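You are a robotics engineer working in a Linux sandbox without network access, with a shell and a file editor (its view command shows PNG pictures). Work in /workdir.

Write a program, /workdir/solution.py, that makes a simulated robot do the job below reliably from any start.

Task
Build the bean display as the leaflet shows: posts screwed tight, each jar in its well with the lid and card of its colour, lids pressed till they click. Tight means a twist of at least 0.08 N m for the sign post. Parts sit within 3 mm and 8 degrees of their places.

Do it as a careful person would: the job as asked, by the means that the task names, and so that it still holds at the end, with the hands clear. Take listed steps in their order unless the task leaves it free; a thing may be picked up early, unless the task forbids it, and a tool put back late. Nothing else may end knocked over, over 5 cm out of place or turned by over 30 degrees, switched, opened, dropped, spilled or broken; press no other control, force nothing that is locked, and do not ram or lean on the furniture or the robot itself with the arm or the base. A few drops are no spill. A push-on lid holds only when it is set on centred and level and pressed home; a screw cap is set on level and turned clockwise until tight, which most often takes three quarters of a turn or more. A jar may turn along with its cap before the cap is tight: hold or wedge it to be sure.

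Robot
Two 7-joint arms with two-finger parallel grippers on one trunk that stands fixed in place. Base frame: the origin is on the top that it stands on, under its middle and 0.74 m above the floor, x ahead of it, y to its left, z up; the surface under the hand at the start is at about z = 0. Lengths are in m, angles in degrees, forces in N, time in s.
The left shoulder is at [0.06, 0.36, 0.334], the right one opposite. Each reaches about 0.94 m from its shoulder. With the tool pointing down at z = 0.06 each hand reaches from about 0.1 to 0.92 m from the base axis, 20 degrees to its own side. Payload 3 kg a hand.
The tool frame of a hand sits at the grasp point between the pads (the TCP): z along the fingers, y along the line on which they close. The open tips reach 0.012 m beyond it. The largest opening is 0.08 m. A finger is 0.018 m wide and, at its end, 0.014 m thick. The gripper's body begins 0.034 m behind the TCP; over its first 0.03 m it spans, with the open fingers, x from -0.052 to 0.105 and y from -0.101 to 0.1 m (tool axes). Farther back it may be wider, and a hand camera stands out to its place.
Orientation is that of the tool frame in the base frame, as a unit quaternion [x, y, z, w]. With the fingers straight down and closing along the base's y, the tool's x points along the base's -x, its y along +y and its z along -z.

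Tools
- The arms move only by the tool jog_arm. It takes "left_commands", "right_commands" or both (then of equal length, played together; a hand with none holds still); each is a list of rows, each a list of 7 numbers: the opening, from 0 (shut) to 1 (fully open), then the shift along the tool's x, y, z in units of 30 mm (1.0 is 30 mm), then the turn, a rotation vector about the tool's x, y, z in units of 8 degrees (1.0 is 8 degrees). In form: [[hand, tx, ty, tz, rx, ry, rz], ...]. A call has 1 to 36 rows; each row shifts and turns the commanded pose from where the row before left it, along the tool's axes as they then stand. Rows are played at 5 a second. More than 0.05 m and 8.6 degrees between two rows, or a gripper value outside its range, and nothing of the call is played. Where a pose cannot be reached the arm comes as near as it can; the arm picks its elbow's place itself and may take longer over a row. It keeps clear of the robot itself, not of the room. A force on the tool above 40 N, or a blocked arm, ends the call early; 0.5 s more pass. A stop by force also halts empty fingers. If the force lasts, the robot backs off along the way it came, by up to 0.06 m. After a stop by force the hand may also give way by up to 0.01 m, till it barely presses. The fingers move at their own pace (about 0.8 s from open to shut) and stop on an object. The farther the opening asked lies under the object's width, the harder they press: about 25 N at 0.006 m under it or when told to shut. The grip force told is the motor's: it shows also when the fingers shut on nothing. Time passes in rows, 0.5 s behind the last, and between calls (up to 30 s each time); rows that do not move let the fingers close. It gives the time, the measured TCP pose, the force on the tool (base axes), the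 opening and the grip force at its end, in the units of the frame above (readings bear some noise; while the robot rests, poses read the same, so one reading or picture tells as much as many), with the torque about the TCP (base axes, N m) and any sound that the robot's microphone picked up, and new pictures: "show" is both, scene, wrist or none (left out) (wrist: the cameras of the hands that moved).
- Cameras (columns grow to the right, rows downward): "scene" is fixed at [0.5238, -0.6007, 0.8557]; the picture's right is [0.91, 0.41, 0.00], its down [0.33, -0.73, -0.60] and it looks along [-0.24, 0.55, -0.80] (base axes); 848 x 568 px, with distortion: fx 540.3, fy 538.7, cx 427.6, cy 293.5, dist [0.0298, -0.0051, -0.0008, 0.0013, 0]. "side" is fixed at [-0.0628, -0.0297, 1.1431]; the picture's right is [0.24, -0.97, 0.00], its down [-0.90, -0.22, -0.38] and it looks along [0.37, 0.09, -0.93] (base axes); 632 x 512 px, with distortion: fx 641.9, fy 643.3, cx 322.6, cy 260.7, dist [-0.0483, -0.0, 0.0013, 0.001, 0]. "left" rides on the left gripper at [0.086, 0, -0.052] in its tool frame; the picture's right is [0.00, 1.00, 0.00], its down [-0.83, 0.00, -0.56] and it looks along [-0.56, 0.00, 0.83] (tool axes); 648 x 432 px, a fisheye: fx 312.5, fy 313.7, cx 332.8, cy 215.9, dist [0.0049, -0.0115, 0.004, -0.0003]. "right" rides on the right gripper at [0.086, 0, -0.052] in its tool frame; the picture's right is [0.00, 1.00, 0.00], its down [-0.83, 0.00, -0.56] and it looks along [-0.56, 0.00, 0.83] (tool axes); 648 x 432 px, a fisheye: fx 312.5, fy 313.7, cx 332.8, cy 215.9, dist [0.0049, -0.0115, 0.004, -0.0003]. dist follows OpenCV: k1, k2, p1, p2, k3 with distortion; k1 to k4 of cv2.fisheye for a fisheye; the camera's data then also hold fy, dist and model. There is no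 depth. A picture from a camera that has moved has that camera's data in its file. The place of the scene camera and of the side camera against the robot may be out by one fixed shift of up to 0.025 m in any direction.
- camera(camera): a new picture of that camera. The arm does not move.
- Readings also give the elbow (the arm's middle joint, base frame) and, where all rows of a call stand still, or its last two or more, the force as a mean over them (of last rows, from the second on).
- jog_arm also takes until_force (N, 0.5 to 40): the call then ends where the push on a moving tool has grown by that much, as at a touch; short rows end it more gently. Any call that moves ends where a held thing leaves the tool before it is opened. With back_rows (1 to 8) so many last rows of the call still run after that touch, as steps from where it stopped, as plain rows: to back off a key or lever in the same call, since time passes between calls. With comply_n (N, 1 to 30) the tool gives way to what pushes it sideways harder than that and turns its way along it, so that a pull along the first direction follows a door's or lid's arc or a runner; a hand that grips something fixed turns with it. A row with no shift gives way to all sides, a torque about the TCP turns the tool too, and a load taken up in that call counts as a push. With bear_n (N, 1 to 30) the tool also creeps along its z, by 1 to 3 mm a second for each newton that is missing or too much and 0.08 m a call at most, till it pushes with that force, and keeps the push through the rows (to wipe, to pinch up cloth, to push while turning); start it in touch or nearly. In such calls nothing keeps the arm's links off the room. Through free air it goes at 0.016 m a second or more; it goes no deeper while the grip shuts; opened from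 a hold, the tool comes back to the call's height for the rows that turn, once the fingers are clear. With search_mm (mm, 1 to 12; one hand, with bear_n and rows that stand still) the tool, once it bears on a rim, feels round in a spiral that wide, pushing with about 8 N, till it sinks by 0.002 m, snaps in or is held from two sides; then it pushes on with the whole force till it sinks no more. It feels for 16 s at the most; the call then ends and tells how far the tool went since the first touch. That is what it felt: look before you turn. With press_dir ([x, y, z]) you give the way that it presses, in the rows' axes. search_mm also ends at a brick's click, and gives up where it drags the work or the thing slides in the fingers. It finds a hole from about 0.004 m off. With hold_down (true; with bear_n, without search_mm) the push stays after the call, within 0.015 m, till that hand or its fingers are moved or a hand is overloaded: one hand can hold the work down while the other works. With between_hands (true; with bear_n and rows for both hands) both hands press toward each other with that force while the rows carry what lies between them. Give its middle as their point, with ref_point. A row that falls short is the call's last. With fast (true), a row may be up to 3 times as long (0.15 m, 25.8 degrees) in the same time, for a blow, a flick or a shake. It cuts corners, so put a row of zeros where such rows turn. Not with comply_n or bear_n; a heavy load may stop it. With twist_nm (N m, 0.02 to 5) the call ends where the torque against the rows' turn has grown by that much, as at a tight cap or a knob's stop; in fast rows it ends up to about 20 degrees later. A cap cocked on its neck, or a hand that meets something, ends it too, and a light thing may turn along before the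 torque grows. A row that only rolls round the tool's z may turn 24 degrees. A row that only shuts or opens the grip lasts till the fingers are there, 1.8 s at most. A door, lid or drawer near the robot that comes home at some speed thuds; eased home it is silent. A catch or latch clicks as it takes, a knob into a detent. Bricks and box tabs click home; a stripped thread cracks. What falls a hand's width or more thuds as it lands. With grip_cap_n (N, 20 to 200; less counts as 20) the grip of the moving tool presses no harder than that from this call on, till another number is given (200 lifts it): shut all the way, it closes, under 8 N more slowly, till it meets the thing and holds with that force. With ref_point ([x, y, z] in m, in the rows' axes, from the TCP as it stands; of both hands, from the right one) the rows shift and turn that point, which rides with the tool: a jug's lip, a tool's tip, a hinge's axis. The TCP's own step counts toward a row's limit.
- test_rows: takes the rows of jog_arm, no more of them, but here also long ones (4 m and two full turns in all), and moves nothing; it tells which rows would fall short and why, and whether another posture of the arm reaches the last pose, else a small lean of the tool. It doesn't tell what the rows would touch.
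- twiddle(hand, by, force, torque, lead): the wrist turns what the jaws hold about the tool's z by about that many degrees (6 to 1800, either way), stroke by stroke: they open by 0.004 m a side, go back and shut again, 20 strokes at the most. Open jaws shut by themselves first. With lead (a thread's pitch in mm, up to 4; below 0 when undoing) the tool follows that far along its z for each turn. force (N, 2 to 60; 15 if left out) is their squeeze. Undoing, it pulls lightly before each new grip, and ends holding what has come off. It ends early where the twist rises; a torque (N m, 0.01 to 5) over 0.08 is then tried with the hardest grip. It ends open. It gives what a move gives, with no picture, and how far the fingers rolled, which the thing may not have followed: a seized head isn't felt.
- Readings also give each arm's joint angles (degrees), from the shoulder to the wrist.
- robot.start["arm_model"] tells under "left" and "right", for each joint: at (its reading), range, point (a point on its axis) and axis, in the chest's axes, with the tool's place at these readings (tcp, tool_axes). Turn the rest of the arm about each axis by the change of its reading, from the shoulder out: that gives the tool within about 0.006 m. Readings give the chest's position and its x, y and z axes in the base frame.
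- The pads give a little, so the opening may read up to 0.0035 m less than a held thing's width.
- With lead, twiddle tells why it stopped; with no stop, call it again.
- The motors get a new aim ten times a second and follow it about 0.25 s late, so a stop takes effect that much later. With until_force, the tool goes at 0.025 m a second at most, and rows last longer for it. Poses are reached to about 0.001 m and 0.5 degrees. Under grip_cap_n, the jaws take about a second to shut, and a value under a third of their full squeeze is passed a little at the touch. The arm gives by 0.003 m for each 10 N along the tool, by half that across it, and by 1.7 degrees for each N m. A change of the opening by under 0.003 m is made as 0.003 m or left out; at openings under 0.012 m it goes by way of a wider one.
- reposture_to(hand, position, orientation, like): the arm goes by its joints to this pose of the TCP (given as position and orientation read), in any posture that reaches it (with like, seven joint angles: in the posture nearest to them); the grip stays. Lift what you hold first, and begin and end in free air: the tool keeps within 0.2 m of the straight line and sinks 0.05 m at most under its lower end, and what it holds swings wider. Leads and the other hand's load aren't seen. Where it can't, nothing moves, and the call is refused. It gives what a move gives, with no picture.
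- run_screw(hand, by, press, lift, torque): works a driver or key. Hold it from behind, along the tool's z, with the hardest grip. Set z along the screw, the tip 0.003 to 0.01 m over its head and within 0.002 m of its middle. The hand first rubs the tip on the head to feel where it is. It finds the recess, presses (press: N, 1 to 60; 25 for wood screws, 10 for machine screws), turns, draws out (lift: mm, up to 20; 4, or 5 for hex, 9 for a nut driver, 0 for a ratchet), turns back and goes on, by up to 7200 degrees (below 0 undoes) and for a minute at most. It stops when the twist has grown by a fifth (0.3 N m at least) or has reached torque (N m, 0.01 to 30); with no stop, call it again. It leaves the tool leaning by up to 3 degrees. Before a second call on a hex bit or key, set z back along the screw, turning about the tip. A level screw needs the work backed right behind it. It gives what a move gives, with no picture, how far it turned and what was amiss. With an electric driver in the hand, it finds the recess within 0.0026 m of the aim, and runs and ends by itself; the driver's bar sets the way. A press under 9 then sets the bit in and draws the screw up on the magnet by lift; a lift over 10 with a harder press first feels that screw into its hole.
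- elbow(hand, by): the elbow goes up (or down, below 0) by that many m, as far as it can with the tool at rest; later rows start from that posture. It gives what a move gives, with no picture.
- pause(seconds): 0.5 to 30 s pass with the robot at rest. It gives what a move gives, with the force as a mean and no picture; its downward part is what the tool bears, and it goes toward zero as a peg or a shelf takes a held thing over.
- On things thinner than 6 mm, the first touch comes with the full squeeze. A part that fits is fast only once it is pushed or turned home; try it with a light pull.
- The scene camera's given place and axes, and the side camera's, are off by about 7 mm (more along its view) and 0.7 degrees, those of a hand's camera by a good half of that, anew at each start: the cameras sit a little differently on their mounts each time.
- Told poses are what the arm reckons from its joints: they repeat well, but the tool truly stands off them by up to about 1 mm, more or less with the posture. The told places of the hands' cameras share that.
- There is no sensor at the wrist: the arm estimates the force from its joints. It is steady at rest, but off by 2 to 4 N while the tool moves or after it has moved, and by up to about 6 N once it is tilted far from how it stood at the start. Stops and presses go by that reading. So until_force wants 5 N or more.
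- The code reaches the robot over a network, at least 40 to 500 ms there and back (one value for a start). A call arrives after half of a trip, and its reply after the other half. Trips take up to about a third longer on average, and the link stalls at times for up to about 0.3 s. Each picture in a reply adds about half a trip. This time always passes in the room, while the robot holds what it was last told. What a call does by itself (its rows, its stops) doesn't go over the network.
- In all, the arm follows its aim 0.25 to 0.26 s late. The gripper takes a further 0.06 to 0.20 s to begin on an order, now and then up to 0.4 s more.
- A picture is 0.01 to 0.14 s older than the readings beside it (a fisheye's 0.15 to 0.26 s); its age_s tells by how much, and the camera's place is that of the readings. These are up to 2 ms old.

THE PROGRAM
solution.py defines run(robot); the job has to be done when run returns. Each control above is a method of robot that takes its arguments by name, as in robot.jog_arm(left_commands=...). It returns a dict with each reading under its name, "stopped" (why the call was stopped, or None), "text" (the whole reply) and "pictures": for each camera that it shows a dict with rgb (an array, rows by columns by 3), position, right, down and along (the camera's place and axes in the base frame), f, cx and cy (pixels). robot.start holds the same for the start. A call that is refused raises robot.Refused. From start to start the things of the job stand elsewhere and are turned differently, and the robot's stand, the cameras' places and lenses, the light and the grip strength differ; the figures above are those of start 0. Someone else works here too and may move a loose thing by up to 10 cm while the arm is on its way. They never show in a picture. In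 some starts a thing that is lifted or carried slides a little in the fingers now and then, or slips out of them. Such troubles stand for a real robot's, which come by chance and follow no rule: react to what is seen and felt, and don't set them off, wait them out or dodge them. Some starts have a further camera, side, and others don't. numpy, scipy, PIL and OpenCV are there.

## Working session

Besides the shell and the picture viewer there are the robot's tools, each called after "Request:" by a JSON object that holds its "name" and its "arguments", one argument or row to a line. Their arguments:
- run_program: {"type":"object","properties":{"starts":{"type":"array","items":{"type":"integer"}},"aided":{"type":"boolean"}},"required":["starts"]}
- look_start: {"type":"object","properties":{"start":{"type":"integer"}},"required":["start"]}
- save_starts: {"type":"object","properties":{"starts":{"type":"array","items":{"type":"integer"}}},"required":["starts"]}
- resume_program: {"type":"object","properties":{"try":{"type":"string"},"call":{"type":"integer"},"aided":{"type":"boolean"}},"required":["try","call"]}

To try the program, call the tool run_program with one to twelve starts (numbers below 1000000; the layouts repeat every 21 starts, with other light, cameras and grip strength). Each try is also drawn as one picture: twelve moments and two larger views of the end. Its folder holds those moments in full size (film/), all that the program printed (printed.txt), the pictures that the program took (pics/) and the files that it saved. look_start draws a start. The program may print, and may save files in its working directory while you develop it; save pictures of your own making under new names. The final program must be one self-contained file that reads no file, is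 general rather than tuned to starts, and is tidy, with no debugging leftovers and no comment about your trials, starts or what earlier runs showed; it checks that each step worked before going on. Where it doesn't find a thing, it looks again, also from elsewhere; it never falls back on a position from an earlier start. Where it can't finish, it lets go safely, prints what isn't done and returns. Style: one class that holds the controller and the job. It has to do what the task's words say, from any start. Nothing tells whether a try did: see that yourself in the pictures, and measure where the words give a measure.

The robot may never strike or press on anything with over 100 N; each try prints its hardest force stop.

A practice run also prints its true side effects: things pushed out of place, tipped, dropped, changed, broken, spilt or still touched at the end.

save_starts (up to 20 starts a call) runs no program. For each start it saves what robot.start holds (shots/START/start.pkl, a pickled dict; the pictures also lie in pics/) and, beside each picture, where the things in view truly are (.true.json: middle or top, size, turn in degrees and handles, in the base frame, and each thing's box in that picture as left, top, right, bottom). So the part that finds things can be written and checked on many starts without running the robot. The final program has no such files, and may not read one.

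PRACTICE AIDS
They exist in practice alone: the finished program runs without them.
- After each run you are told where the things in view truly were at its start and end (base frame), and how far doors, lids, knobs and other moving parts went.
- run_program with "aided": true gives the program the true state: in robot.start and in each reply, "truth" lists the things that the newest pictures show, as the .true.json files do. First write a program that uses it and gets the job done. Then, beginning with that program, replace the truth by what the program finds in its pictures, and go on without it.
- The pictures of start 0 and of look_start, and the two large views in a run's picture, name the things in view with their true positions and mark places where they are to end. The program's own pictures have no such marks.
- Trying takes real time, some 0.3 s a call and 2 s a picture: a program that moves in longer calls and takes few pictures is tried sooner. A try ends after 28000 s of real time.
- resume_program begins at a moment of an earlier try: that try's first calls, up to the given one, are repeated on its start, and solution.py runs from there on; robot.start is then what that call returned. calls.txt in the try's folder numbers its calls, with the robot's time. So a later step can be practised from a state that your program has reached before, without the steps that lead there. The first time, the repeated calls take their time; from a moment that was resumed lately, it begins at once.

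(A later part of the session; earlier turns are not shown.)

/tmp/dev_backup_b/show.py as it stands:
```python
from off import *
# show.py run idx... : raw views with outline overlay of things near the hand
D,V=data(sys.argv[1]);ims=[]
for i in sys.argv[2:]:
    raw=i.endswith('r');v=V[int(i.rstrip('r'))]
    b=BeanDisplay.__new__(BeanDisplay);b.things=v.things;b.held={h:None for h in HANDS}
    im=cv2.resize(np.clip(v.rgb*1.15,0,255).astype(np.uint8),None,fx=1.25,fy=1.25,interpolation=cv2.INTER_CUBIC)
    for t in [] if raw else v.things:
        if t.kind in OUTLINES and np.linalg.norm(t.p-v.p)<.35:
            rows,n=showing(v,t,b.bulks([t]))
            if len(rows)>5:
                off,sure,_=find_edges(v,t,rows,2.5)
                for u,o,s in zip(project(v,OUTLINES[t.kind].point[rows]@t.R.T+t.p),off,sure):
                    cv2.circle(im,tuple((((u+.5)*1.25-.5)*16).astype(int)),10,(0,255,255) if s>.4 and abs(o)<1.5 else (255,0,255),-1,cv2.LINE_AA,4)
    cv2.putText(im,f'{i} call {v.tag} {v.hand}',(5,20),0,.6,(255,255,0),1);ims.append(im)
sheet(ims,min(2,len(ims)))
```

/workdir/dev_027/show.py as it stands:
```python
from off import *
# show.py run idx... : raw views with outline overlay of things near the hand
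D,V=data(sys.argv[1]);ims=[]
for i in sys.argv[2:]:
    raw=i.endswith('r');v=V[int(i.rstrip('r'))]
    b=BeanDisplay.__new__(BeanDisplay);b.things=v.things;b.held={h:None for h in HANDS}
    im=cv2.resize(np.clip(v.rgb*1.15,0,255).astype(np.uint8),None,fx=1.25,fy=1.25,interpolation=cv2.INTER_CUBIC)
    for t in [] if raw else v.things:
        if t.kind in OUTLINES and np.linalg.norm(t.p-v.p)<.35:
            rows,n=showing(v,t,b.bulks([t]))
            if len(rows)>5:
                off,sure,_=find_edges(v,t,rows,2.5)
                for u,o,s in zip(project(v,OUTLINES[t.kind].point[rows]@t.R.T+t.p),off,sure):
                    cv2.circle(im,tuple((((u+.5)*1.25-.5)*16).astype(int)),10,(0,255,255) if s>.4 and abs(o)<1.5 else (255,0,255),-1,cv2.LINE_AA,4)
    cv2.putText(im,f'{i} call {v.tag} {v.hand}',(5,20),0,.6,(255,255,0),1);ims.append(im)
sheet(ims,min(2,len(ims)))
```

```bash
cd /workdir && sed -n 200,391p dev/p1_geom.py; cd dev; python show.py 028_start24 44 45 46 47
```

```text
                      [[0.093, 0, -0.062, 0.015], [0, 0, -0.088, 0.034], [0, 0, -0.150, 0.045],
                       [0, SIDE[hand] * 0.062, -0.130, 0.032]]])


# What each kind of thing takes up, in its own frame.
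BULK = {
    "base": [solid([0, 0, BASE_TOP / 2], [*BASE_HALF, BASE_TOP / 2], 0.004)],
    "post": [cylinder(WOOD_RADIUS, -STUD, WOOD), cylinder(PIN_RADIUS, WOOD, WOOD + PIN)],
    "jar": [cylinder(JAR_RADIUS, 0, JAR_HEIGHT)],
    "lid": [cylinder(LID_RADIUS, 0, LID_HEIGHT)],
    "card": [solid([0, 0, CARD_HALF[2]], CARD_HALF)],
    "sign": [solid([0, 0, SIGN_HALF[2]], SIGN_HALF)],
    "finial": [cylinder(FINIAL_RADIUS, 0, FINIAL_HEIGHT)],
    "well": [cylinder(WELL_RADIUS, 0, WELL_DEPTH)],
    "holder": [solid([0, 0, HOLDER_TOP / 2], [0.023, 0.052, HOLDER_TOP / 2])],
    "rack": [solid([0, 0, 0.008], [0.045, 0.082, 0.008])],
    "leaflet": [solid([0.086, 0, 0.127], [0.005, 0.215, 0.156], R=spin(EY, 33)),
                solid([0.13, 0, 0.03], [0.07, 0.215, 0.03])],
}
# The table and the walls ahead and behind; the robot's mast, and the berth that it gives its arms' feet.
ROOM = [solid([0.3, 0, -0.5], [1.5, 1.5, 0.5]), solid([1.215, 0, 0.5], [0.5, 1.5, 1]),
        solid([-0.95, 0, 0.5], [0.5, 1.5, 1])]
MAST = [cylinder(0.052, 0, 0.07), cylinder(0.04, 0, 0.09), solid([-0.02, 0, 0.096], [0.094, 0.028, 0.013], 0.005),
        solid([-0.09, 0, 0.55], [0.021, 0.021, 0.47], 0.021, spin(EY, -11.3))]
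FEET = [piece for x, y, _ in PEDESTALS for piece in (
    cylinder(0.101, 0, 0.158, x, y), cylinder(0.076, 0, 0.3, x, y), cylinder(0.092, 0.2, 0.42, x, y),
    solid([x - 0.078, y, 0.02], [0.085, 0.102, 0.02], 0.01))]
# Until the table has been surveyed, anything may stand here.
UNSEEN = [solid([0.35, 0, 0.09], [0.4, 0.9, 0.09]), solid([0.67, 0, 0.135], [0.1, 0.9, 0.135])]


def bulk_of(thing, margin=0.0):
    return [solid(s.centre, s.half + margin, s.rounding + margin, s.R)
            for s in placed(BULK[thing.kind], thing.p, thing.R)]


def balls_of(kind):
    """Balls that stand for a thing, in its own frame."""
    return np.vstack([balls_in(s.centre - s.half, s.centre + s.half, max(s.half.min(), 0.005)) for s in BULK[kind]])


def middle_of(thing):
    return thing.p + thing.R @ BULK[thing.kind][-1].centre


def apart(a, b):
    """How far two poses are apart, with a turn counted at a lever of 5 cm."""
    return np.linalg.norm(a.p - b.p) + 0.05 * np.radians(np.linalg.norm(turn_vector(a.R @ b.R.T)))


def settle(thing, site):
    thing.p, thing.R, thing.sunk, thing.host = site.p, site.R, site.sunk, site.host


def is_in(thing, site):
    """Whether a thing is upright in a site's seat, if not yet quite home."""
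    off = middle_of(thing) - middle_of(site)
    high = HANDLING[site.kind].short + 0.002 + CARD_SLIDE * (site.kind == "card")
    return np.linalg.norm(off[:2]) < 0.004 and -0.004 < off[2] < high and lean(thing.R) < 6


def altered(original, **changes):
    return Record(**{**vars(original), **changes})


def root(thing):
    """What a thing sits on in the end, short of the table."""
    return thing if thing.host is None else root(thing.host)


def off_robot(point):
    """The level direction away from the nearest of the robot's mast and pedestals."""
    return unit(min([point * [1, 1, 0], *((point - PEDESTALS) * [1, 1, 0])], key=np.linalg.norm))


def midway(things, lengthwise):
    """The pose on the table amid some things, with its y along the given direction."""
    return (np.mean([thing.p for thing in things], 0) * [1, 1, 0],
            spin(UP, np.degrees(np.arctan2(-lengthwise[0], lengthwise[1]))))


def grips_for(kind):
    """The poses that a thing may have in the tool frame, the plainest first."""
    how, grips = HANDLING[kind], []
    for height, shift, pitch in itertools.product(how.heights, how.shifts, PITCHES):
        R = pointing_down(90, pitch)
        lowest = 0.0025 + 0.012 * abs(R[2, 2]) + 0.009 * abs(R[2, 0])
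        cost = ((abs(pitch) / 20 + abs(shift) / (max(how.shifts) or 1) * 0.8 + abs(height - how.heights[0]) / 0.007)
                * FUSSY.get(kind, 1))
        grips.append(Record(p=-R.T @ [0, shift, max(height, lowest)], R=R.T, cost=cost))
    return sorted(grips, key=lambda grip: grip.cost)


def tool_at(thing, grip, turns):
    """The tool's poses for a grip on a thing, turned about the thing's axis."""
    R = thing.R @ spin(UP, turns) @ grip.R.T
    return thing.p - R @ grip.p, R


# -------------------------------------------------------------------------------------- kinematics

def arm_from(start, hand):
    """An arm's joints and the balls that stand for its links, in the base frame."""
    model = start["arm_model"][hand]
    chest, origin = np.array(start["chest axes"]).T, np.array(start["chest position"])
    point, axis = np.array(model["point"]) @ chest.T + origin, unit(np.array(model["axis"]) @ chest.T)
    R = Rotation.from_matrix(chest @ np.array(model["tool_axes"]).T).as_matrix()
    tcp = chest @ model["tcp"] + origin
    shoulder, upper, elbow, wrist = point[1], point[2], point[3], point[5]
    forearm = axis[4] * np.sign(axis[4] @ (elbow - wrist))
    inner = -SIDE[hand] * axis[5]
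    links = [(1, balls_along(shoulder - 0.07 * axis[1], shoulder + 0.07 * axis[1], 0.064, 3)),
             (1, balls_along(0.7 * shoulder + 0.3 * upper, 0.1 * shoulder + 0.9 * upper, 0.064, 4)),
             (3, balls_along(elbow - 0.055 * axis[3], elbow + 0.055 * axis[3], 0.060, 3)),
             (4, balls_along(wrist + 0.31 * forearm, wrist + 0.21 * forearm, 0.062, 3)),
             (4, balls_along(wrist + 0.16 * forearm + 0.06 * inner,
                             wrist + 0.06 * forearm + 0.08 * inner, 0.044, 3)),
             (4, balls_along(wrist + 0.075 * inner, wrist, 0.056, 3)),
             (5, balls_along(tcp - 0.19 * R[:, 2], tcp - 0.25 * R[:, 2], 0.048, 2))]
    return Record(at=np.array(model["at"]), limits=np.array(model["range"]).T, point=point, axis=axis,
                  tcp=tcp, R=R, balls=np.vstack([balls for _, balls in links]),
                  link=np.concatenate([[link] * len(balls) for link, balls in links]))


def link_motions(arm, q):
    """How each link is turned and shifted in the postures q, from where the model has it."""
    R, t = np.tile(np.eye(3), (len(q), 1, 1)), np.zeros((len(q), 3))
    turns, shifts = [], []
    for j in range(7):
        pivot = R @ arm.point[j] + t
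        R = R @ spin(arm.axis[j], q[:, j] - arm.at[j])
        t = pivot - R @ arm.point[j]
        turns.append(R)
        shifts.append(t)
    return np.stack(turns, 1), np.stack(shifts, 1)


def tool_pose(arm, q):
    turns, shifts = link_motions(arm, q)
    return turns[:, 6] @ arm.tcp + shifts[:, 6], turns[:, 6] @ arm.R


def link_balls(arm, q):
    turns, shifts = link_motions(arm, q)
    return np.einsum("nmij,mj->nmi", turns[:, arm.link], arm.balls[:, :3]) + shifts[:, arm.link]


def solve_arm(arm, q, p, R, rounds=30, ease=True):
    """Postures near q that bring the tool to the poses, and which of them truly do."""
    q = np.array(q, float)
    low, high = arm.limits[0] + 3, arm.limits[1] - 3
    for count in range(rounds + 1):
        turns, shifts = link_motions(arm, q)
        tip = turns[:, 6] @ arm.tcp + shifts[:, 6]
        twist = np.radians(turn_vector(R @ np.swapaxes(turns[:, 6] @ arm.R, 1, 2)))
        error = np.c_[p - tip, 0.3 * twist]
        if count == rounds:
            return q, np.linalg.norm(error, axis=1) < 0.001
        axes = np.einsum("njab,jb->nja", turns, arm.axis)
        pivots = np.einsum("njab,jb->nja", turns, arm.point) + shifts
        jacobian = np.concatenate([np.cross(axes, tip[:, None] - pivots), 0.3 * axes], 2)
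        room = np.minimum(q - low, high - q)
        willing = np.clip(room / 8, 0.03, 1)[..., None]
        drift = np.zeros_like(q)
        if ease and count < rounds - 4:
            drift = np.radians(np.clip(12 - room, 0, 12) * np.sign(low + high - 2 * q)) / 3
        normal = np.swapaxes(jacobian, 1, 2) @ (jacobian * willing) + 1e-4 * np.eye(6)
        rest = error - np.einsum("nj,njk->nk", drift, jacobian)
        step = np.degrees(drift + ((jacobian * willing) @ np.linalg.solve(normal, rest[..., None]))[..., 0])
        q = np.clip(q + step / np.maximum(1, np.abs(step).max(1, keepdims=True) / 20), low, high)


def seed_postures(arm, hand, p, R):
    """For each pose, first guesses with the elbow upright and swung to either side."""
    offset = p - 0.2 * R[:, :, 2] - arm.point[0]
    bearing = -SIDE[hand] * np.degrees(np.arctan2(offset[:, 1], offset[:, 0]))
    roll = bearing + SIDE[hand] * heading(R @ np.diag([-1.0, 1.0, -1.0]))
    seeds = []
    for swing, wrist in ((0, 0), (45, 50), (-45, -50), (20, 110), (-20, -110)):
        q = np.tile([swing, 15, -swing, 140, wrist, 25 if abs(wrist) < 90 else 0, -wrist], (len(p), 1)) * 1.0
        q[:, 0] += bearing
        q[:, 6] = (q[:, 6] + roll + 225) % 360 - 225
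        seeds.append(np.clip(q, arm.limits[0] + 10, arm.limits[1] - 10))
    return np.stack(seeds, 1)


def strain(arm, q):
    """How awkward postures are: near a joint's end, or with the elbow or the wrist swung out."""
    room = np.minimum(q - arm.limits[0], arm.limits[1] - q)
    room[..., 3] = np.minimum(room[..., 3] * 2, q[..., 3] - 30)
    return ((np.clip(1 - room / 22, 0, None) ** 2).sum(-1) * 3
            + (q[..., 0] / 110) ** 4 + (q[..., 2] / 110) ** 2 + (q[..., 4] / 110) ** 2)
```

View /workdir/dev/out/a.png

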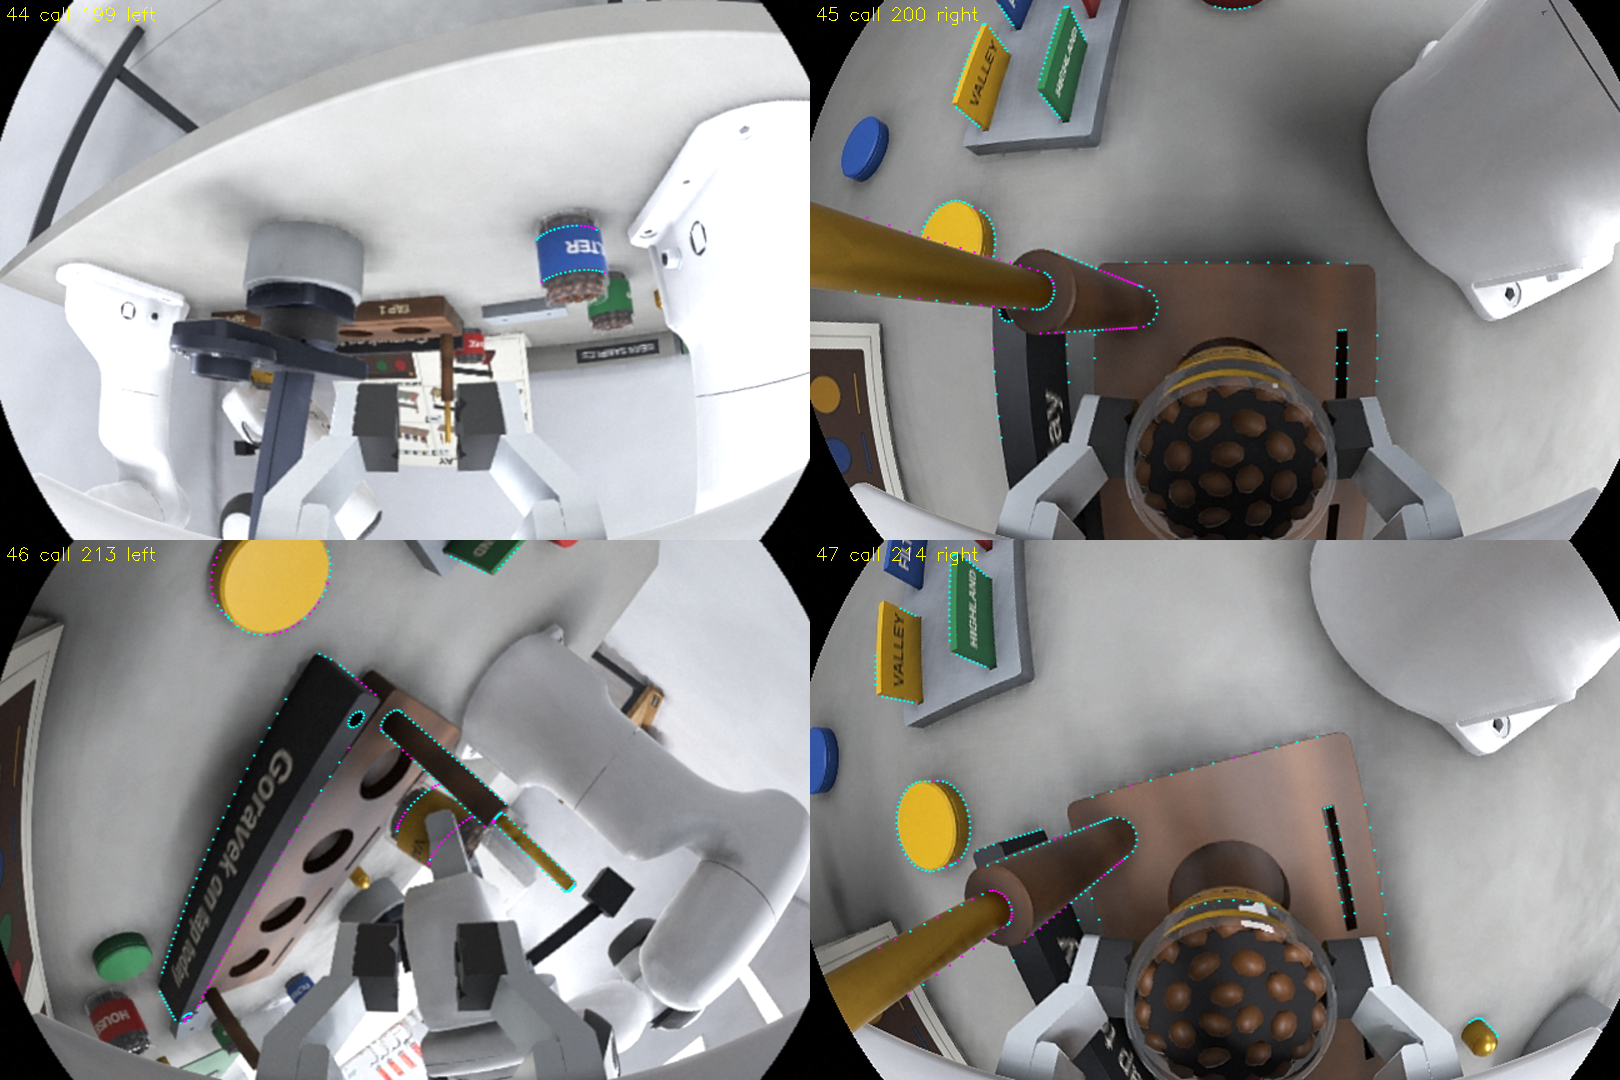

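```bash
cd /workdir && cat dev/p4_look.py dev/p5_plan.py
```

```text
    # ------------------------------------------------------------------------------------- looking

    def look(self, hand):
        """A new picture from a hand's camera, taken once the arm has settled."""
        picture = self.stand(hand, 2, show="wrist")["pictures"][hand]
        rgb = picture["rgb"].astype(np.float32)
        if hand not in self.grey:
            tints = rgb[20:280:4, 80:-80:4].reshape(-1, 3) + 1
            self.grey[hand] = np.median(tints / tints[:, 1:2], 0)
        axes = np.array([picture["right"], picture["down"], picture["along"]]).T
        view = Record(hand=hand, rgb=rgb / self.grey[hand], maps={}, told_p=np.array(picture["position"]),
                      told_R=Rotation.from_matrix(axes).as_matrix(), lens=np.r_[picture["dist"][::-1], 1],
                      focal=np.array([picture["f"], picture["fy"]]), centre=np.array([picture["cx"], picture["cy"]]),
                      solids=placed(hand_solids(self.width(hand)), *self.pose(hand))
                      + self.robot_solids(hand) + self.arm_solids(hand, 3))
        return mounted(view, self.mount[hand])

    def arm_solids(self, hand, last):
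        """An arm's links, up to some last one, as they stand in the way of a camera."""
        arm = self.arms[hand]
        return [solid(centre, [0.85 * radius] * 3, 0.85 * radius) for centre, radius, link
                in zip(link_balls(arm, self.joints(hand)[None])[0], arm.balls[:, 3], arm.link) if link <= last]

    def robot_solids(self, hand):
        """The rest of the robot, as it stands in the way of a hand's camera."""
        mate = self.mate(hand)
        return (FEET + MAST + self.arm_solids(mate, 6)
                + placed(hand_solids(self.width(mate)) + HAND_FITTINGS, *self.pose(mate)))

    def look_from(self, hand, eyes, R, penalty=0.0, other=False):
        """The view from the best of some camera places, or None. The other arm stays if it is to count."""
        beside = other is not False
        q, cost = self.postures_for(hand, eyes - R @ CAMERA_AT, R, self.solids(), other)
        cost = np.where(cost < 1.6 + beside, cost + penalty + np.linalg.norm(q - self.joints(hand), axis=1) / 250, np.inf)
        order = np.argsort(cost)[:np.isfinite(cost).sum()]
        clear = (q[i] for i in order if self.posture_gap(hand, q[i:i + 1], other)[0] > 0.015)
        for posture in itertools.islice(clear, 4):
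            if self.travel(hand, posture, beside):
                return self.look(hand)
        return None

    def look_at(self, hand, target, distance, unlike=(), pitches=(0, 17, 34)):
        """A view of a point, with the camera turned otherwise than in the given views; or None."""
        R = np.array([pointing_down(yaw, pitch) for yaw in range(0, 360, 30) for pitch in pitches])
        along = R @ CAMERA_ALONG
        eyes = target - distance * along
        penalty = np.where(hidden(target, eyes, FEET + MAST + self.bulks(within=target)), np.inf, 0.0)
        for view in unlike:
            penalty += 3 * np.exp(-((along - view.R[:, 2]) ** 2).sum(1) / 0.15
                                  - ((R[:, :, 1] - view.R[:, 0]) ** 2).sum(1) / 1.5)
        return self.look_from(hand, eyes, R, penalty, self.held[self.mate(hand)] is not None)

    def look_down(self, hand, x, y, z, pitch):
        return self.look_from(hand, np.array([[x, y, z]]), pointing_down(0, pitch)[None])

    def watch(self, hand, things):
        """A view by the other hand's camera of what is under a hand, across that hand's own view; or None."""
        mate = self.mate(hand)
        if self.watcher == mate:
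            return self.look(mate)
        points = np.vstack([OUTLINES[thing.kind].point @ thing.R.T + thing.p for thing in things])
        points = points[self.random.choice(len(points), 60)]
        solids = self.robot_solids(mate) + self.bulks(things)
        facing = np.array([pointing_down(yaw, pitch) for yaw in range(0, 360, 20) for pitch in (65, 78, 91, 104)] * 3)
        distance, along = np.repeat([0.21, 0.29, 0.38], len(facing) // 3), facing @ CAMERA_ALONG
        eyes = points.mean(0) - distance[:, None] * along
        blind = np.array([hidden(eye, points, solids).mean() for eye in eyes])
        penalty = 8 * blind + 8 * distance - 3 * np.abs(along @ self.pose(hand)[1][:, 1])
        order, rolls = np.argsort(penalty)[:(blind < 0.75).sum()], spin(unit(CAMERA_ALONG), range(0, 360, 45))
        for first in range(0, len(order), 24):
            some = np.repeat(order[first:first + 24], len(rolls))
            view = self.look_from(mate, eyes[some], facing[some] @ np.resize(rolls, (len(some), 3, 3)), penalty[some],
                                  np.array([self.joints(hand), self.stance.above, self.stance.below]))
            if view:
                self.watcher = mate
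                return view
        return None

    def register(self, view):
        """Shifts a view by what the base shows its place to be off."""
        solids = self.bulks([self.base]) + [piece for thing in self.in_hands() for piece in bulk_of(thing, 0.003)]
        seen = fit([view], self.base, free(0.001, 0.001, 0.0007, 0.15, 0.15, 0.2), 0.003, solids)
        if seen.match > 0.5 and seen.cover > 0.08:
            turn = self.base.R @ seen.R.T
            view.p, view.R = self.base.p + turn @ (view.p - seen.p), turn @ view.R
        return view

    # ----------------------------------------------------------------------------------- the survey

    def sight_base(self, view, base):
        seen = fit([view], base, free(0.02, 0.02, 0.02, 2, 2, 3), 0.016, [])
        return seen if seen.match > 0.7 and seen.cover > 0.55 else None

    def find_base(self):
        for hand, x, y in (("right", 0.26, -0.02), ("left", 0.26, 0.1), ("right", 0.36, -0.2), ("left", 0.38, 0.0)):
            view = self.look_down(hand, x, y, 0.42, 34)
            seen = view and self.sight_base(view, find_bar([view], "base", "wood", BASE_HALF, BASE_TOP))
            if seen:
                self.base = part("base", seen.p * [1, 1, 0], spin(UP, heading(seen.R)))
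                self.things.append(self.base)
                return view
        raise RuntimeError("the base was not found")

    def survey_side(self, hand, views):
        """Adds views of the base from all round and of one side of the table; calibrates the camera on them."""
        side, middle = SIDE[hand], self.base.p[1]
        for _ in range(5):
            view = self.look_at(hand, self.base.p + BASE_TOP * UP, 0.3, [v for v in views if v.hand == hand])
            views += [view] if view else []
        for place in ((0.18, side * 0.14, 0.34, 34), (0.42, middle + side * 0.08, 0.40, 10),
                      (0.44, middle + side * 0.33, 0.38, 25), (0.26, middle + side * 0.48, 0.36, 34)):
            view = self.look_down(hand, *place)
            views += [view] if view else []
        own = [view for view in views if view.hand == hand]
        sightings = [(view, seen) for view in own if (seen := self.sight_base(view, self.base))]
        if len(sightings) < 3:
            raise RuntimeError(f"the {hand} camera could not be calibrated on the base")
        self.mount[hand], p, R = solve_mount(*zip(*sightings))
        for view in own:
            mounted(view, self.mount[hand])
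        return p, R

    def identify(self, views, wanted, found):
        """Adds the wanted parts that the views show to those found, and returns those still wanted."""
        missing = []
        for kind, colour, count in wanted:
            places = [thing for thing in search(views, kind, colour, bulk_of(self.base))
                      if certainty(thing) > (0.7 if kind == "disc" else 0.45)]
            if len(places) < count:
                missing.append((kind, colour, count))
            else:
                found += places[:count]
        return missing

    def sweep(self):
        """Closer views of the table, spot by spot."""
        for x, y in ((0.47, -0.1), (0.1, 0.15), (0.1, -0.15), (0.35, -0.33), (0.35, 0.33), (0.5, 0.25),
                     (0.15, 0.42), (0.15, -0.42), (0.5, -0.4), (0.5, 0.45)):
            target = np.array([x, self.base.p[1] + y, 0.03])
            views = [self.look_at(hand, target, 0.34, pitches=(5, 17)) for hand in HANDS]
            yield [view for view in views if view]

    def survey(self):
        """Finds the base, calibrates both cameras, finds all the parts and reads the leaflet."""
        for hand in HANDS:
            p = self.aim[hand][0]
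            self.move(hand, np.array([min(p[0], 0.5), p[1], max(p[2], 0.33)]), step=0.04)
        views = [self.find_base()]
        poses = [self.survey_side(hand, views) for hand in reversed(HANDS)]
        self.base.p = np.mean([p for p, _ in poses], 0)
        self.base.R = spin(UP, np.mean([heading(R) for _, R in poses]))
        found, further = [], self.sweep()
        missing = self.identify(views, WANTED, found)
        while missing and (more := next(further, None)) is not None:
            views += more
            missing = self.identify(views, missing, found)
        if missing:
            raise RuntimeError("not found: " + ", ".join(f"{colour or 'a'} {kind}" for kind, colour, _ in missing))
        self.things += [thing for thing in found if thing.kind != "disc"]
        self.read_leaflet([thing for thing in found if thing.kind == "disc"])
        posts, cards = self.all_of("post"), self.all_of("card")
        for kind, contents, lengthwise in (("holder", posts, posts[0].p - posts[1].p),
                                           ("rack", cards, sum(card.R[:, 1] for card in cards))):
            self.things.append(part(kind, *midway(contents, lengthwise)))
            for thing in contents:
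                thing.host = self.things[-1]
                self.berths.append(altered(thing))
        self.surveyed = True

    def read_leaflet(self, discs):
        """Takes the colours' order, from left to right, and the leaflet's own place from its view from above."""
        discs = sorted(discs, key=lambda disc: -disc.p[1])
        if any(abs(np.linalg.norm(a.p - b.p) - DISC_PITCH) > 0.005 for a, b in zip(discs, discs[1:])):
            raise RuntimeError("the leaflet could not be read")
        self.order = [disc.colour for disc in discs]
        p, R = midway(discs, discs[0].p - discs[-1].p)
        self.things.append(part("leaflet", p - R @ DISCS_AT, R))

    def all_of(self, kind):
        return [thing for thing in self.things if thing.kind == kind]

    # ------------------------------------------------------------------------------------ planning

    def stances(self, hand, thing, grips, play, solids):
        """For those grips that have one, the easiest way for a hand to come straight down to a thing."""
        how, arm = HANDLING[thing.kind], self.arms[hand]
        p, R = (np.concatenate(column) for column in zip(*(tool_at(thing, grip, how.turns) for grip in grips)))
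        rise = (how.depth + RISE) * UP
        balls = hand_balls(hand, max(how.width + play, NARROWEST))
        centres = balls[:, :3] @ np.swapaxes(R, 1, 2) + p[:, None]
        near = [body for body in solids + FEET if distance_to(body, p[0]) < 0.25]
        clear, cost = np.arange(len(p)), np.zeros(len(p))
        for body in sorted(near, key=lambda body: distance_to(body, p[0])):
            gap = np.min([gap_to([body], centres[clear] + share * rise, balls[:, 3], 0.02)
                          for share in (0, 0.15, 0.4, 0.7, 1)], 0)
            cost[clear] += 3 * (1 - gap / 0.02) ** 4 * (body is not ROOM[0])
            clear = clear[gap > 0.001]
            if not len(clear):
                return []
        p, R = p[clear], R[clear]
        above, effort = self.postures_for(hand, p + rise, R, solids)
        below, reached = solve_arm(arm, above, p, R, 12, ease=False)
        reached &= self.arm_gap(hand, below, solids, False) > 0
        middle = middle_of(thing)
        unseen = hidden(middle, p + rise + R @ CAMERA_AT, [body for body in near if distance_to(body, middle) > 0.005])
        cost = (cost[clear] + np.where(reached, (effort + strain(arm, below)) / 2, np.inf) + unseen
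                + np.linalg.norm(above - self.joints(hand), axis=1) / 500
                + sum(6 * np.exp(-((above - tried) ** 2).sum(1) / 40 ** 2) for tried in self.balked[hand]))
        best = {clear[i] // len(how.turns): i for i in np.argsort(-cost) if np.isfinite(cost[i])}
        return [Record(hand=hand, grip=grips[number], turn=how.turns[clear[i] % len(how.turns)], above=above[i],
                       below=below[i], play=play, cost=cost[i]) for number, i in best.items()]

    def putting_stances(self, hand, site, grips, solids):
        released = altered(site, p=site.p + CARD_SLIDE * (site.kind == "card") * UP)
        return self.stances(hand, released, grips, RELEASE_PLAY, solids)

    def plan(self, thing, site, solids):
        """The best stance from which to take a thing so that it can also be put on a site, or None."""
        play, plans = APPROACH_PLAY / (1 + (root(thing) is self.base)), []
        for low, high in ((0, 1), (1, 2.5), (2.5, np.inf)):
            grips = [grip for grip in grips_for(thing.kind) if low <= grip.cost < high]
            for hand in HANDS if grips and all(plan.cost > 2 * low + 2 for plan in plans) else ():
                takes = self.stances(hand, thing, grips, play, solids + bulk_of(thing))
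                puts = takes and self.putting_stances(hand, site, [take.grip for take in takes], solids)
                plans += [altered(take, cost=take.grip.cost + take.cost + put.cost, site=site, put=put)
                          for take in takes for put in puts if put.grip is take.grip]
        return min(plans, key=lambda plan: plan.cost, default=None)

    def easiest_stance(self, thing, grips, solids):
        """The best stance of either hand from which to grip a thing where it is, or None."""
        stances = [stance for hand in HANDS
                   for stance in self.stances(hand, thing, grips, APPROACH_PLAY, solids + bulk_of(thing))]
        return min(stances, key=lambda stance: stance.cost + stance.grip.cost, default=None)

    def standing_on(self, site):
        return [thing for thing in self.all_of(site.kind) if np.linalg.norm(thing.p - site.p) < 0.012]

    def spare_sites(self, thing, site, solids):
        """Where a thing can be put down meanwhile: a card or a post in a free seat, others on open table."""
        if thing.kind in ("card", "post"):
            return [altered(other) for other in self.sites + self.berths
                    if other.kind == thing.kind and other is not site and not self.standing_on(other)]
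        spots = np.mgrid[0.12:0.56:0.02, -0.48:0.49:0.02, :1].reshape(3, -1).T + self.base.p * EY
        balls, R = balls_of(thing.kind), spin(UP, heading(thing.R))
        room = gap_to(solids[1:] + FEET, spots[:, None] + balls[:, :3] @ R.T, balls[:, 3], 0.09)
        chosen = []
        for i in np.argsort(0.1 * np.linalg.norm(spots - [0.38, self.base.p[1], 0], axis=1) - room):
            if room[i] > 0.015 and len(chosen) < 5 and all(np.linalg.norm(spots[i] - p) > 0.1 for p in chosen):
                chosen.append(spots[i])
        return [part(thing.kind, p, R, thing.colour) for p in chosen]

    def relay(self, thing, site, solids, later, limit=np.inf):
        """A plan that takes a thing to a spare site from which, among the later solids, it can go on."""
        for spare in self.spare_sites(thing, site, solids + later[1:]):
            onward = self.plan(spare, site, later)
            plan = onward and onward.cost < limit and self.plan(thing, spare, solids)
            if plan and plan.cost < limit:
                return plan
        return None
```

```bash
cd /workdir && cat dev/p3_motion.py; cat dev/fake.py
```

```text
class BeanDisplay:
    """The controller and the job."""

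    def __init__(self, robot):
        self.robot = robot
        self.readings = dict(robot.start)
        self.arms = {hand: arm_from(robot.start, hand) for hand in HANDS}
        self.opening = {hand: FULL_OPENING for hand in HANDS}
        self.aim = {hand: self.pose(hand) for hand in HANDS}
        self.mount = {hand: np.zeros(6) for hand in HANDS}
        self.held = {hand: None for hand in HANDS}
        self.things = []
        self.sites = []
        self.berths = []
        self.balked = {hand: [] for hand in HANDS}
        self.trail = {hand: [] for hand in HANDS}
        self.base = None
        self.order = []
        self.stance = None
        self.watcher = None
        self.grey = {}
        self.heard = ""
        self.surveyed = False
        self.random = np.random.default_rng(0)

    # ------------------------------------------------------------------------------------ readings

    def call(self, control, **arguments):
        reply = getattr(self.robot, control)(**arguments)
        self.readings.update(reply)
        self.heard += str(reply.get("heard", ""))
        return reply

    def pose(self, hand):
        return (np.array(self.readings[hand + "_position"]),
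                Rotation.from_quat(self.readings[hand + "_orientation"]).as_matrix())

    def joints(self, hand):
        return np.array(self.readings[hand + "_joint angles"])

    def width(self, hand):
        return self.readings[hand + "_width"]

    def push(self, hand):
        return np.array(self.readings[hand + "_contact_force"])

    # --------------------------------------------------------------------------------- short moves

    def jog(self, hand, rows, **options):
        """Plays rows of (shift in m, turn in degrees) and keeps track of the commanded pose."""
        p, R = self.aim[hand]
        commands = []
        for shift, turn in rows:
            commands.append([float(v) for v in (self.opening[hand] / FULL_OPENING,
                                                *np.divide(shift, 0.03), *np.divide(turn, 8))])
            p, R = p + R @ shift, R @ turn_matrix(turn)
        reply = self.call("jog_arm", **{hand + "_commands": commands}, **options)
        real_p, real_R = self.pose(hand)
        astray = np.linalg.norm(real_p - p) > 0.004 or np.linalg.norm(turn_vector(real_R @ R.T)) > 2
        self.aim[hand] = (real_p, real_R) if reply["stopped"] or astray or "bear_n" in options else (p, R)
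        return reply

    def stand(self, hand, rows=1, **options):
        return self.jog(hand, [(np.zeros(3), np.zeros(3))] * rows, **options)

    def move(self, hand, p, R=None, step=0.02, **options):
        """Moves the tool in a straight line, by at most step a row."""
        p0, R0 = self.aim[hand]
        turn = np.zeros(3) if R is None else turn_vector(R0.T @ R)
        count = int(np.clip(np.ceil(max(np.linalg.norm(p - p0) / step, np.linalg.norm(turn) / 6)), 1, 34))
        rows = [((R0 @ turn_matrix(turn * i / count)).T @ (p - p0) / count, turn / count) for i in range(count)]
        return self.jog(hand, rows, **options)

    def set_opening(self, hand, opening, **options):
        self.opening[hand] = float(np.clip(opening, 0, FULL_OPENING))
        return self.stand(hand, **options)

    # ---------------------------------------------------------------------------------- clearances

    def in_hands(self):
        """The things that the hands hold, brought up to where they now are."""
        for hand, thing in self.held.items():
            if thing is not None:
                p, R = self.pose(hand)
                thing.p, thing.R = p + R @ thing.grip.p, R @ thing.grip.R
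        return [thing for thing in self.held.values() if thing is not None]

    def bulks(self, without=(), within=None):
        """The solids of all that stands about, less the given things and those right at a point."""
        gone = [*without, *self.held.values()]
        return [piece for thing in self.things if not any(thing is other for other in gone)
                for piece in bulk_of(thing) if within is None or distance_to(piece, within) > 0.01]

    def solids(self, without=()):
        """All that an arm must keep off; the wall on the right and the next bench lie by the base."""
        middle = self.base.p[1] if self.base else 0.08
        sides = [solid([0.3, min(middle - 0.72, -0.62) - 0.5, 0.5], [1.5, 0.5, 1]),
                 solid([0.3, middle + 0.74 + 0.5, 0], [1.5, 0.5, 0.35])]
        return ROOM + MAST + sides + self.bulks(without) + ([] if self.surveyed else UNSEEN)

    def load_balls(self, hand):
        """The hand and what it holds, with room for that to slide down, in the tool frame."""
        thing = self.held[hand]
        if thing is None:
            return hand_balls(hand, self.opening[hand])
        balls = balls_of(thing.kind)
        balls = np.vstack([balls, balls[balls[:, 2] < balls[:, 2].min() + 0.001] - [0, 0, 0.012, 0]])
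        balls[:, :3] = balls[:, :3] @ thing.grip.R.T + thing.grip.p
        return np.vstack([hand_balls(hand, self.width(hand)), balls])

    def hand_gap(self, balls, p, R, solids):
        return gap_to(solids + FEET, balls[:, :3] @ np.swapaxes(R, 1, 2) + p[:, None], balls[:, 3])

    def arm_gap(self, hand, q, solids, other=True):
        """How clear the links are of the room, and they and the hand of the robot, less a margin.

        The other arm counts as it stands, not at all, or in the given postures.
        """
        arm = self.arms[hand]
        p, R = tool_pose(arm, q)
        coarse = hand_balls(hand, FULL_OPENING)
        coarse = np.vstack([coarse[coarse[:, 3] > 0.012], [[0, y, -0.005, 0.02] for y in (-0.045, 0, 0.045)]])
        centres = np.concatenate([link_balls(arm, q), coarse[:, :3] @ np.swapaxes(R, 1, 2) + p[:, None]], 1)
        radii = np.r_[arm.balls[:, 3], coarse[:, 3]]
        link = np.r_[arm.link, np.full(len(coarse), 6)]
        upper, lower, stout = link <= 1, link >= 5, (link >= 4) & (radii > 0.04)
        gaps = [gap_to(solids, centres[:, link < 6], radii[link < 6]),
                gap_to(FEET, centres[:, stout], radii[stout]),
                gap_between(centres[:, lower], radii[lower], centres[:, upper], radii[upper])]
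        if other is not False:
            mate = self.mate(hand)
            postures = np.atleast_2d(self.joints(mate) if other is True else other)
            load = self.load_balls(mate)
            load = load[(load[:, 3] > 0.0085) | (np.arange(len(load)) % 12 == 0)]
            for links, mate_p, mate_R in zip(link_balls(self.arms[mate], postures), *tool_pose(self.arms[mate], postures)):
                gaps.append(gap_between(centres, radii, np.vstack([links, load[:, :3] @ mate_R.T + mate_p]),
                                        np.r_[self.arms[mate].balls[:, 3], load[:, 3]]) - 0.01)
        return np.min(gaps, 0) - 0.008

    def posture_gap(self, hand, q, other=True):
        solids = self.solids()
        return np.minimum(self.arm_gap(hand, q, solids, other),
                          self.hand_gap(self.load_balls(hand), *tool_pose(self.arms[hand], q), solids))

    @staticmethod
    def mate(hand):
        return HANDS[1 - HANDS.index(hand)]

    def postures_for(self, hand, p, R, solids, other=False):
        """For each pose the easiest clear posture, and its cost, which is infinite if there is none."""
        arm = self.arms[hand]
        seeds = seed_postures(arm, hand, p, R)
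        count = seeds.shape[1]
        q, reached = solve_arm(arm, seeds.reshape(-1, 7), np.repeat(p, count, 0), np.repeat(R, count, 0))
        reached &= (np.abs(q[:, 4]) < WRIST_ROLL) & (strain(arm, q) < MOST_STRAIN)
        cost = np.full(len(q), np.inf)
        if reached.any():
            gap = self.arm_gap(hand, q[reached], solids, other)
            cost[reached] = np.where(gap > 0, strain(arm, q[reached]) + 2 * np.clip(1 - gap / 0.03, 0, 1), np.inf)
        best = cost.reshape(-1, count).argmin(1) + count * np.arange(len(p))
        return q[best], cost[best]

    # ----------------------------------------------------------------------------------- long ways

    def leg(self, hand, a, b, sway):
        """Postures from a to b, close enough to check; what is carried leans by no more than a sway."""
        arm, thing = self.arms[hand], self.held[hand]
        hops = int(np.ceil(max(1, np.max(np.abs(b - a) / [40, 40, 50, 40, 60, 50, 110]))))
        stops = np.linspace(a, b, hops + 1)
        while True:
            dense = np.concatenate([np.linspace(u, v, 10, endpoint=False) for u, v in zip(stops, stops[1:])])
            if thing is None or lean(tool_pose(arm, dense)[1] @ thing.grip.R).max() < sway + lean(
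                    tool_pose(arm, stops[[0, -1]])[1] @ thing.grip.R).max():
                return stops[1:], dense
            if len(stops) > 9:
                return None
            stops = np.linspace(a, b, 2 * len(stops) - 1)
            p, R = tool_pose(arm, stops[1:-1])
            stops[1:-1] = solve_arm(arm, stops[1:-1], p, levelled(R, thing.grip.R[:, 2]), 12)[0]

    def way_points(self, hand, start, goal, spread, margin):
        """Postures through which a way may lead: over both ends, between them, at random and the way the arm came."""
        arm, thing = self.arms[hand], self.held[hand]
        share = np.r_[0, 0, 0, 1, 1, 1, 0.5, 0.5, 0.5, self.random.random(spread)]
        q = start + share[:, None] * (goal - start)
        p, R = tool_pose(arm, q)
        p[:, 2] += np.r_[[0.06, 0.12, 0.2] * 3, self.random.uniform(0.05, 0.3, spread)]
        p[9:, :2] += self.random.normal([0.05, 0], 0.1, (spread, 2))
        q[9:] += self.random.random((spread, 1)) ** 2 * (FOLDED - q[9:]) * [0.5, 1, 1, 1, 1, 1, 0]
        if thing is not None:
            R = levelled(R, thing.grip.R[:, 2])
        q = np.vstack([solve_arm(arm, q, p, R, 15)[0], *self.trail[hand][-10:]])
        upright = thing is None or lean(tool_pose(arm, q)[1] @ thing.grip.R) < 5
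        return q[upright & (self.posture_gap(hand, q) > margin)]

    def find_way(self, hand, goal):
        """The stops of a short clear way to a posture, or None."""
        start = self.joints(hand)
        ends = self.posture_gap(hand, np.array([start, goal]))
        for spread, margin in ((0, 0.02), (25, 0.02), (50, 0.012), (80, 0.006)) if ends[1] > 0 else ():
            sway = 10 if margin == 0.02 or getattr(self.held[hand], "kind", None) == "jar" else 60
            nodes = np.vstack([start, goal, self.way_points(hand, start, goal, spread, margin)])
            gaps = self.posture_gap(hand, nodes)
            queue, done = [(0.0, 0.0, 0, 0, [])], set()
            while queue:
                _, length, node, before, stops = heapq.heappop(queue)
                if node in done:
                    continue
                if node != before:
                    leg = self.leg(hand, nodes[before], nodes[node], sway)
                    if leg is None:
                        continue
                    along = np.linspace(0, 1, len(leg[1]), endpoint=False)
                    needed = np.minimum(margin, np.minimum(gaps[before] - 0.003 + 2 * margin * along,
                                                           gaps[node] - 0.003 + 2 * margin * (1 - along)))
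                    if (self.posture_gap(hand, leg[1]) < needed).any():
                        continue
                    stops = stops + list(leg[0])
                if node == 1:
                    return stops
                done.add(node)
                for onward in set(range(len(nodes))) - done:
                    so_far = length + np.linalg.norm(nodes[onward] - nodes[node]) + 15
                    heapq.heappush(queue, (so_far + np.linalg.norm(nodes[onward] - goal), so_far, onward, node, stops))
        return None

    def give_way(self, hand, posture):
        """Folds an arm up where it is far from the other, as that stands and on its way to a posture."""
        arm, mate = self.arms[hand], self.mate(hand)
        choices = np.array([[turn, lift, 0, elbow, 0, 85, 0] for turn in range(-80, 61, 20)
                            for lift, elbow in ((-40, 135), (-35, 95), (-20, 70))], float)
        way = np.linspace(self.joints(mate), posture, 4)
        others = np.vstack([*link_balls(self.arms[mate], way), tool_pose(self.arms[mate], way)[0]])
        own = np.concatenate([link_balls(arm, choices)[:, arm.link >= 3], tool_pose(arm, choices)[0][:, None]], 1)
        apart = gap_between(own, np.zeros(own.shape[1]), others, 0.0)
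        room = [self.arm_gap(mate, posture[None], [], choice)[0] for choice in choices]
        cost = (np.linalg.norm(choices - self.joints(hand), axis=1) / 2000 - np.minimum(apart, 0.45)
                - 20 * np.minimum(room, 0.025))
        clear = self.posture_gap(hand, choices) > 0.03
        return any(np.abs(goal - self.joints(hand)).max() < 10 or self.follow(hand, self.find_way(hand, goal))
                   for goal in choices[clear][np.argsort(cost[clear])][:3])

    def travel(self, hand, goal, beside=False):
        """Takes the arm to a posture, beside the other or with that out of the way; whether it got there."""
        mate, load = self.mate(hand), self.held[hand]
        far = np.abs(goal - self.joints(hand)).max() > 8
        for attempt in range(1 if beside else 3):
            if (far or attempt) and not beside and not self.give_way(mate, goal) and load is None:
                self.give_way(hand, self.joints(mate))
                self.give_way(mate, goal)
            if self.follow(hand, self.find_way(hand, goal)):
                return True
            if load is not None and not self.holds(hand, load.kind):
                break
        return False

    def follow(self, hand, stops):
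        return stops is not None and all(self.hop(hand, q) for q in stops)

    def hop(self, hand, q, halvings=2):
        """Goes by the joints to a near posture; in shorter hops if the robot refuses."""
        p, R = tool_pose(self.arms[hand], q[None])
        self.watcher = None if self.watcher == hand else self.watcher
        try:
            reply = self.call("reposture_to", hand=hand, position=p[0].tolist(), like=q.tolist(),
                              orientation=Rotation.from_matrix(R[0]).as_quat().tolist())
        except self.robot.Refused:
            return halvings > 0 and all(self.hop(hand, stop, halvings - 1) for stop in ((self.joints(hand) + q) / 2, q))
        self.aim[hand] = self.pose(hand) if reply["stopped"] else (p[0], R[0])
        self.trail[hand].append(self.joints(hand))
        return not reply["stopped"]
from off import *
class Fake:
    class Refused(Exception): pass
    def __init__(s,st):
        s.start=pickle.load(open(f'/workdir/shots/{st}/start.pkl','rb'))
def world(st):
    b=BeanDisplay(Fake(st));T=truths(st)
    sg=[t for t in T if t[0]=='sign'][0][2]
    b.base=part('base',[0.255 if sg[0]>.34 else .205,0.03-0.05*round((0.03-sg[1])/.05),0]);b.things=[b.base]
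    lids=list(COLOURS)
    for k,c,p,yaw in T:
        if k=='post':
            d=spin(UP,yaw)@EX
            b.things+=[part('post',np.r_[p[:2],.018]),part('post',np.r_[p[:2],.018]+.06*d)]
        elif k=='lid': b.things.append(part(k,p*[1,1,0],colour=lids.pop()))
        elif k=='card': b.things.append(part(k,np.r_[p[:2],.005],spin(UP,yaw+90),c))
        elif k=='sign': b.things.append(part(k,p*[1,1,0],spin(UP,yaw+90)))
        else: b.things.append(part(k,p*[1,1,0],colour=c))
    posts, cards = b.all_of("post"), b.all_of("card")
    b.things += [part("holder", *midway(posts, posts[0].p - posts[1].p)),part("rack", *midway(cards, sum(card.R[:, 1] for card in cards))),part('leaflet',[b.base.p[0]+.245,b.base.p[1],0])]
    for t in posts: t.host=b.all_of('holder')[0]
    for t in cards: t.host=b.all_of('rack')[0]
    b.surveyed=True;b.order=list(COLOURS)
    return b,T
def steps(b):
    for t,y in zip(b.all_of('post'),(HOLE_Y,-HOLE_Y)): yield t,b.site('post',None,HOLE_X,y,BASE_TOP)
    for k,x,z in (('jar',WELL_X,BASE_TOP-WELL_DEPTH),('lid',WELL_X,BASE_TOP-WELL_DEPTH+JAR_HEIGHT-LID_DEPTH),('card',SLOT_X,BASE_TOP-SLOT_DEPTH)):
        for c,y in zip(b.order,STATIONS): yield [t for t in b.all_of(k) if t.colour==c][0],b.site(k,c,x,y,z)
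    yield b.all_of('sign')[0],b.site('sign',None,HOLE_X,0,BASE_TOP+WOOD)
    for t,y in zip(b.all_of('finial'),(HOLE_Y,-HOLE_Y)): yield t,b.site('finial',None,HOLE_X,y,BASE_TOP+WOOD+PIN-FINIAL_DEPTH)
def pitch_of(g): return round(np.degrees(np.arcsin(-g.R[0,2])))

def state(run,name):
    n,d=pickle.load(open(f'/workdir/runs/{run}/ck_{name}.pkl','rb'))
    b=BeanDisplay.__new__(BeanDisplay);b.__dict__.update(d);b.random=np.random.default_rng(0);return b
def one(b,k,c): return [t for t in b.all_of(k) if t.colour==c][0]
```

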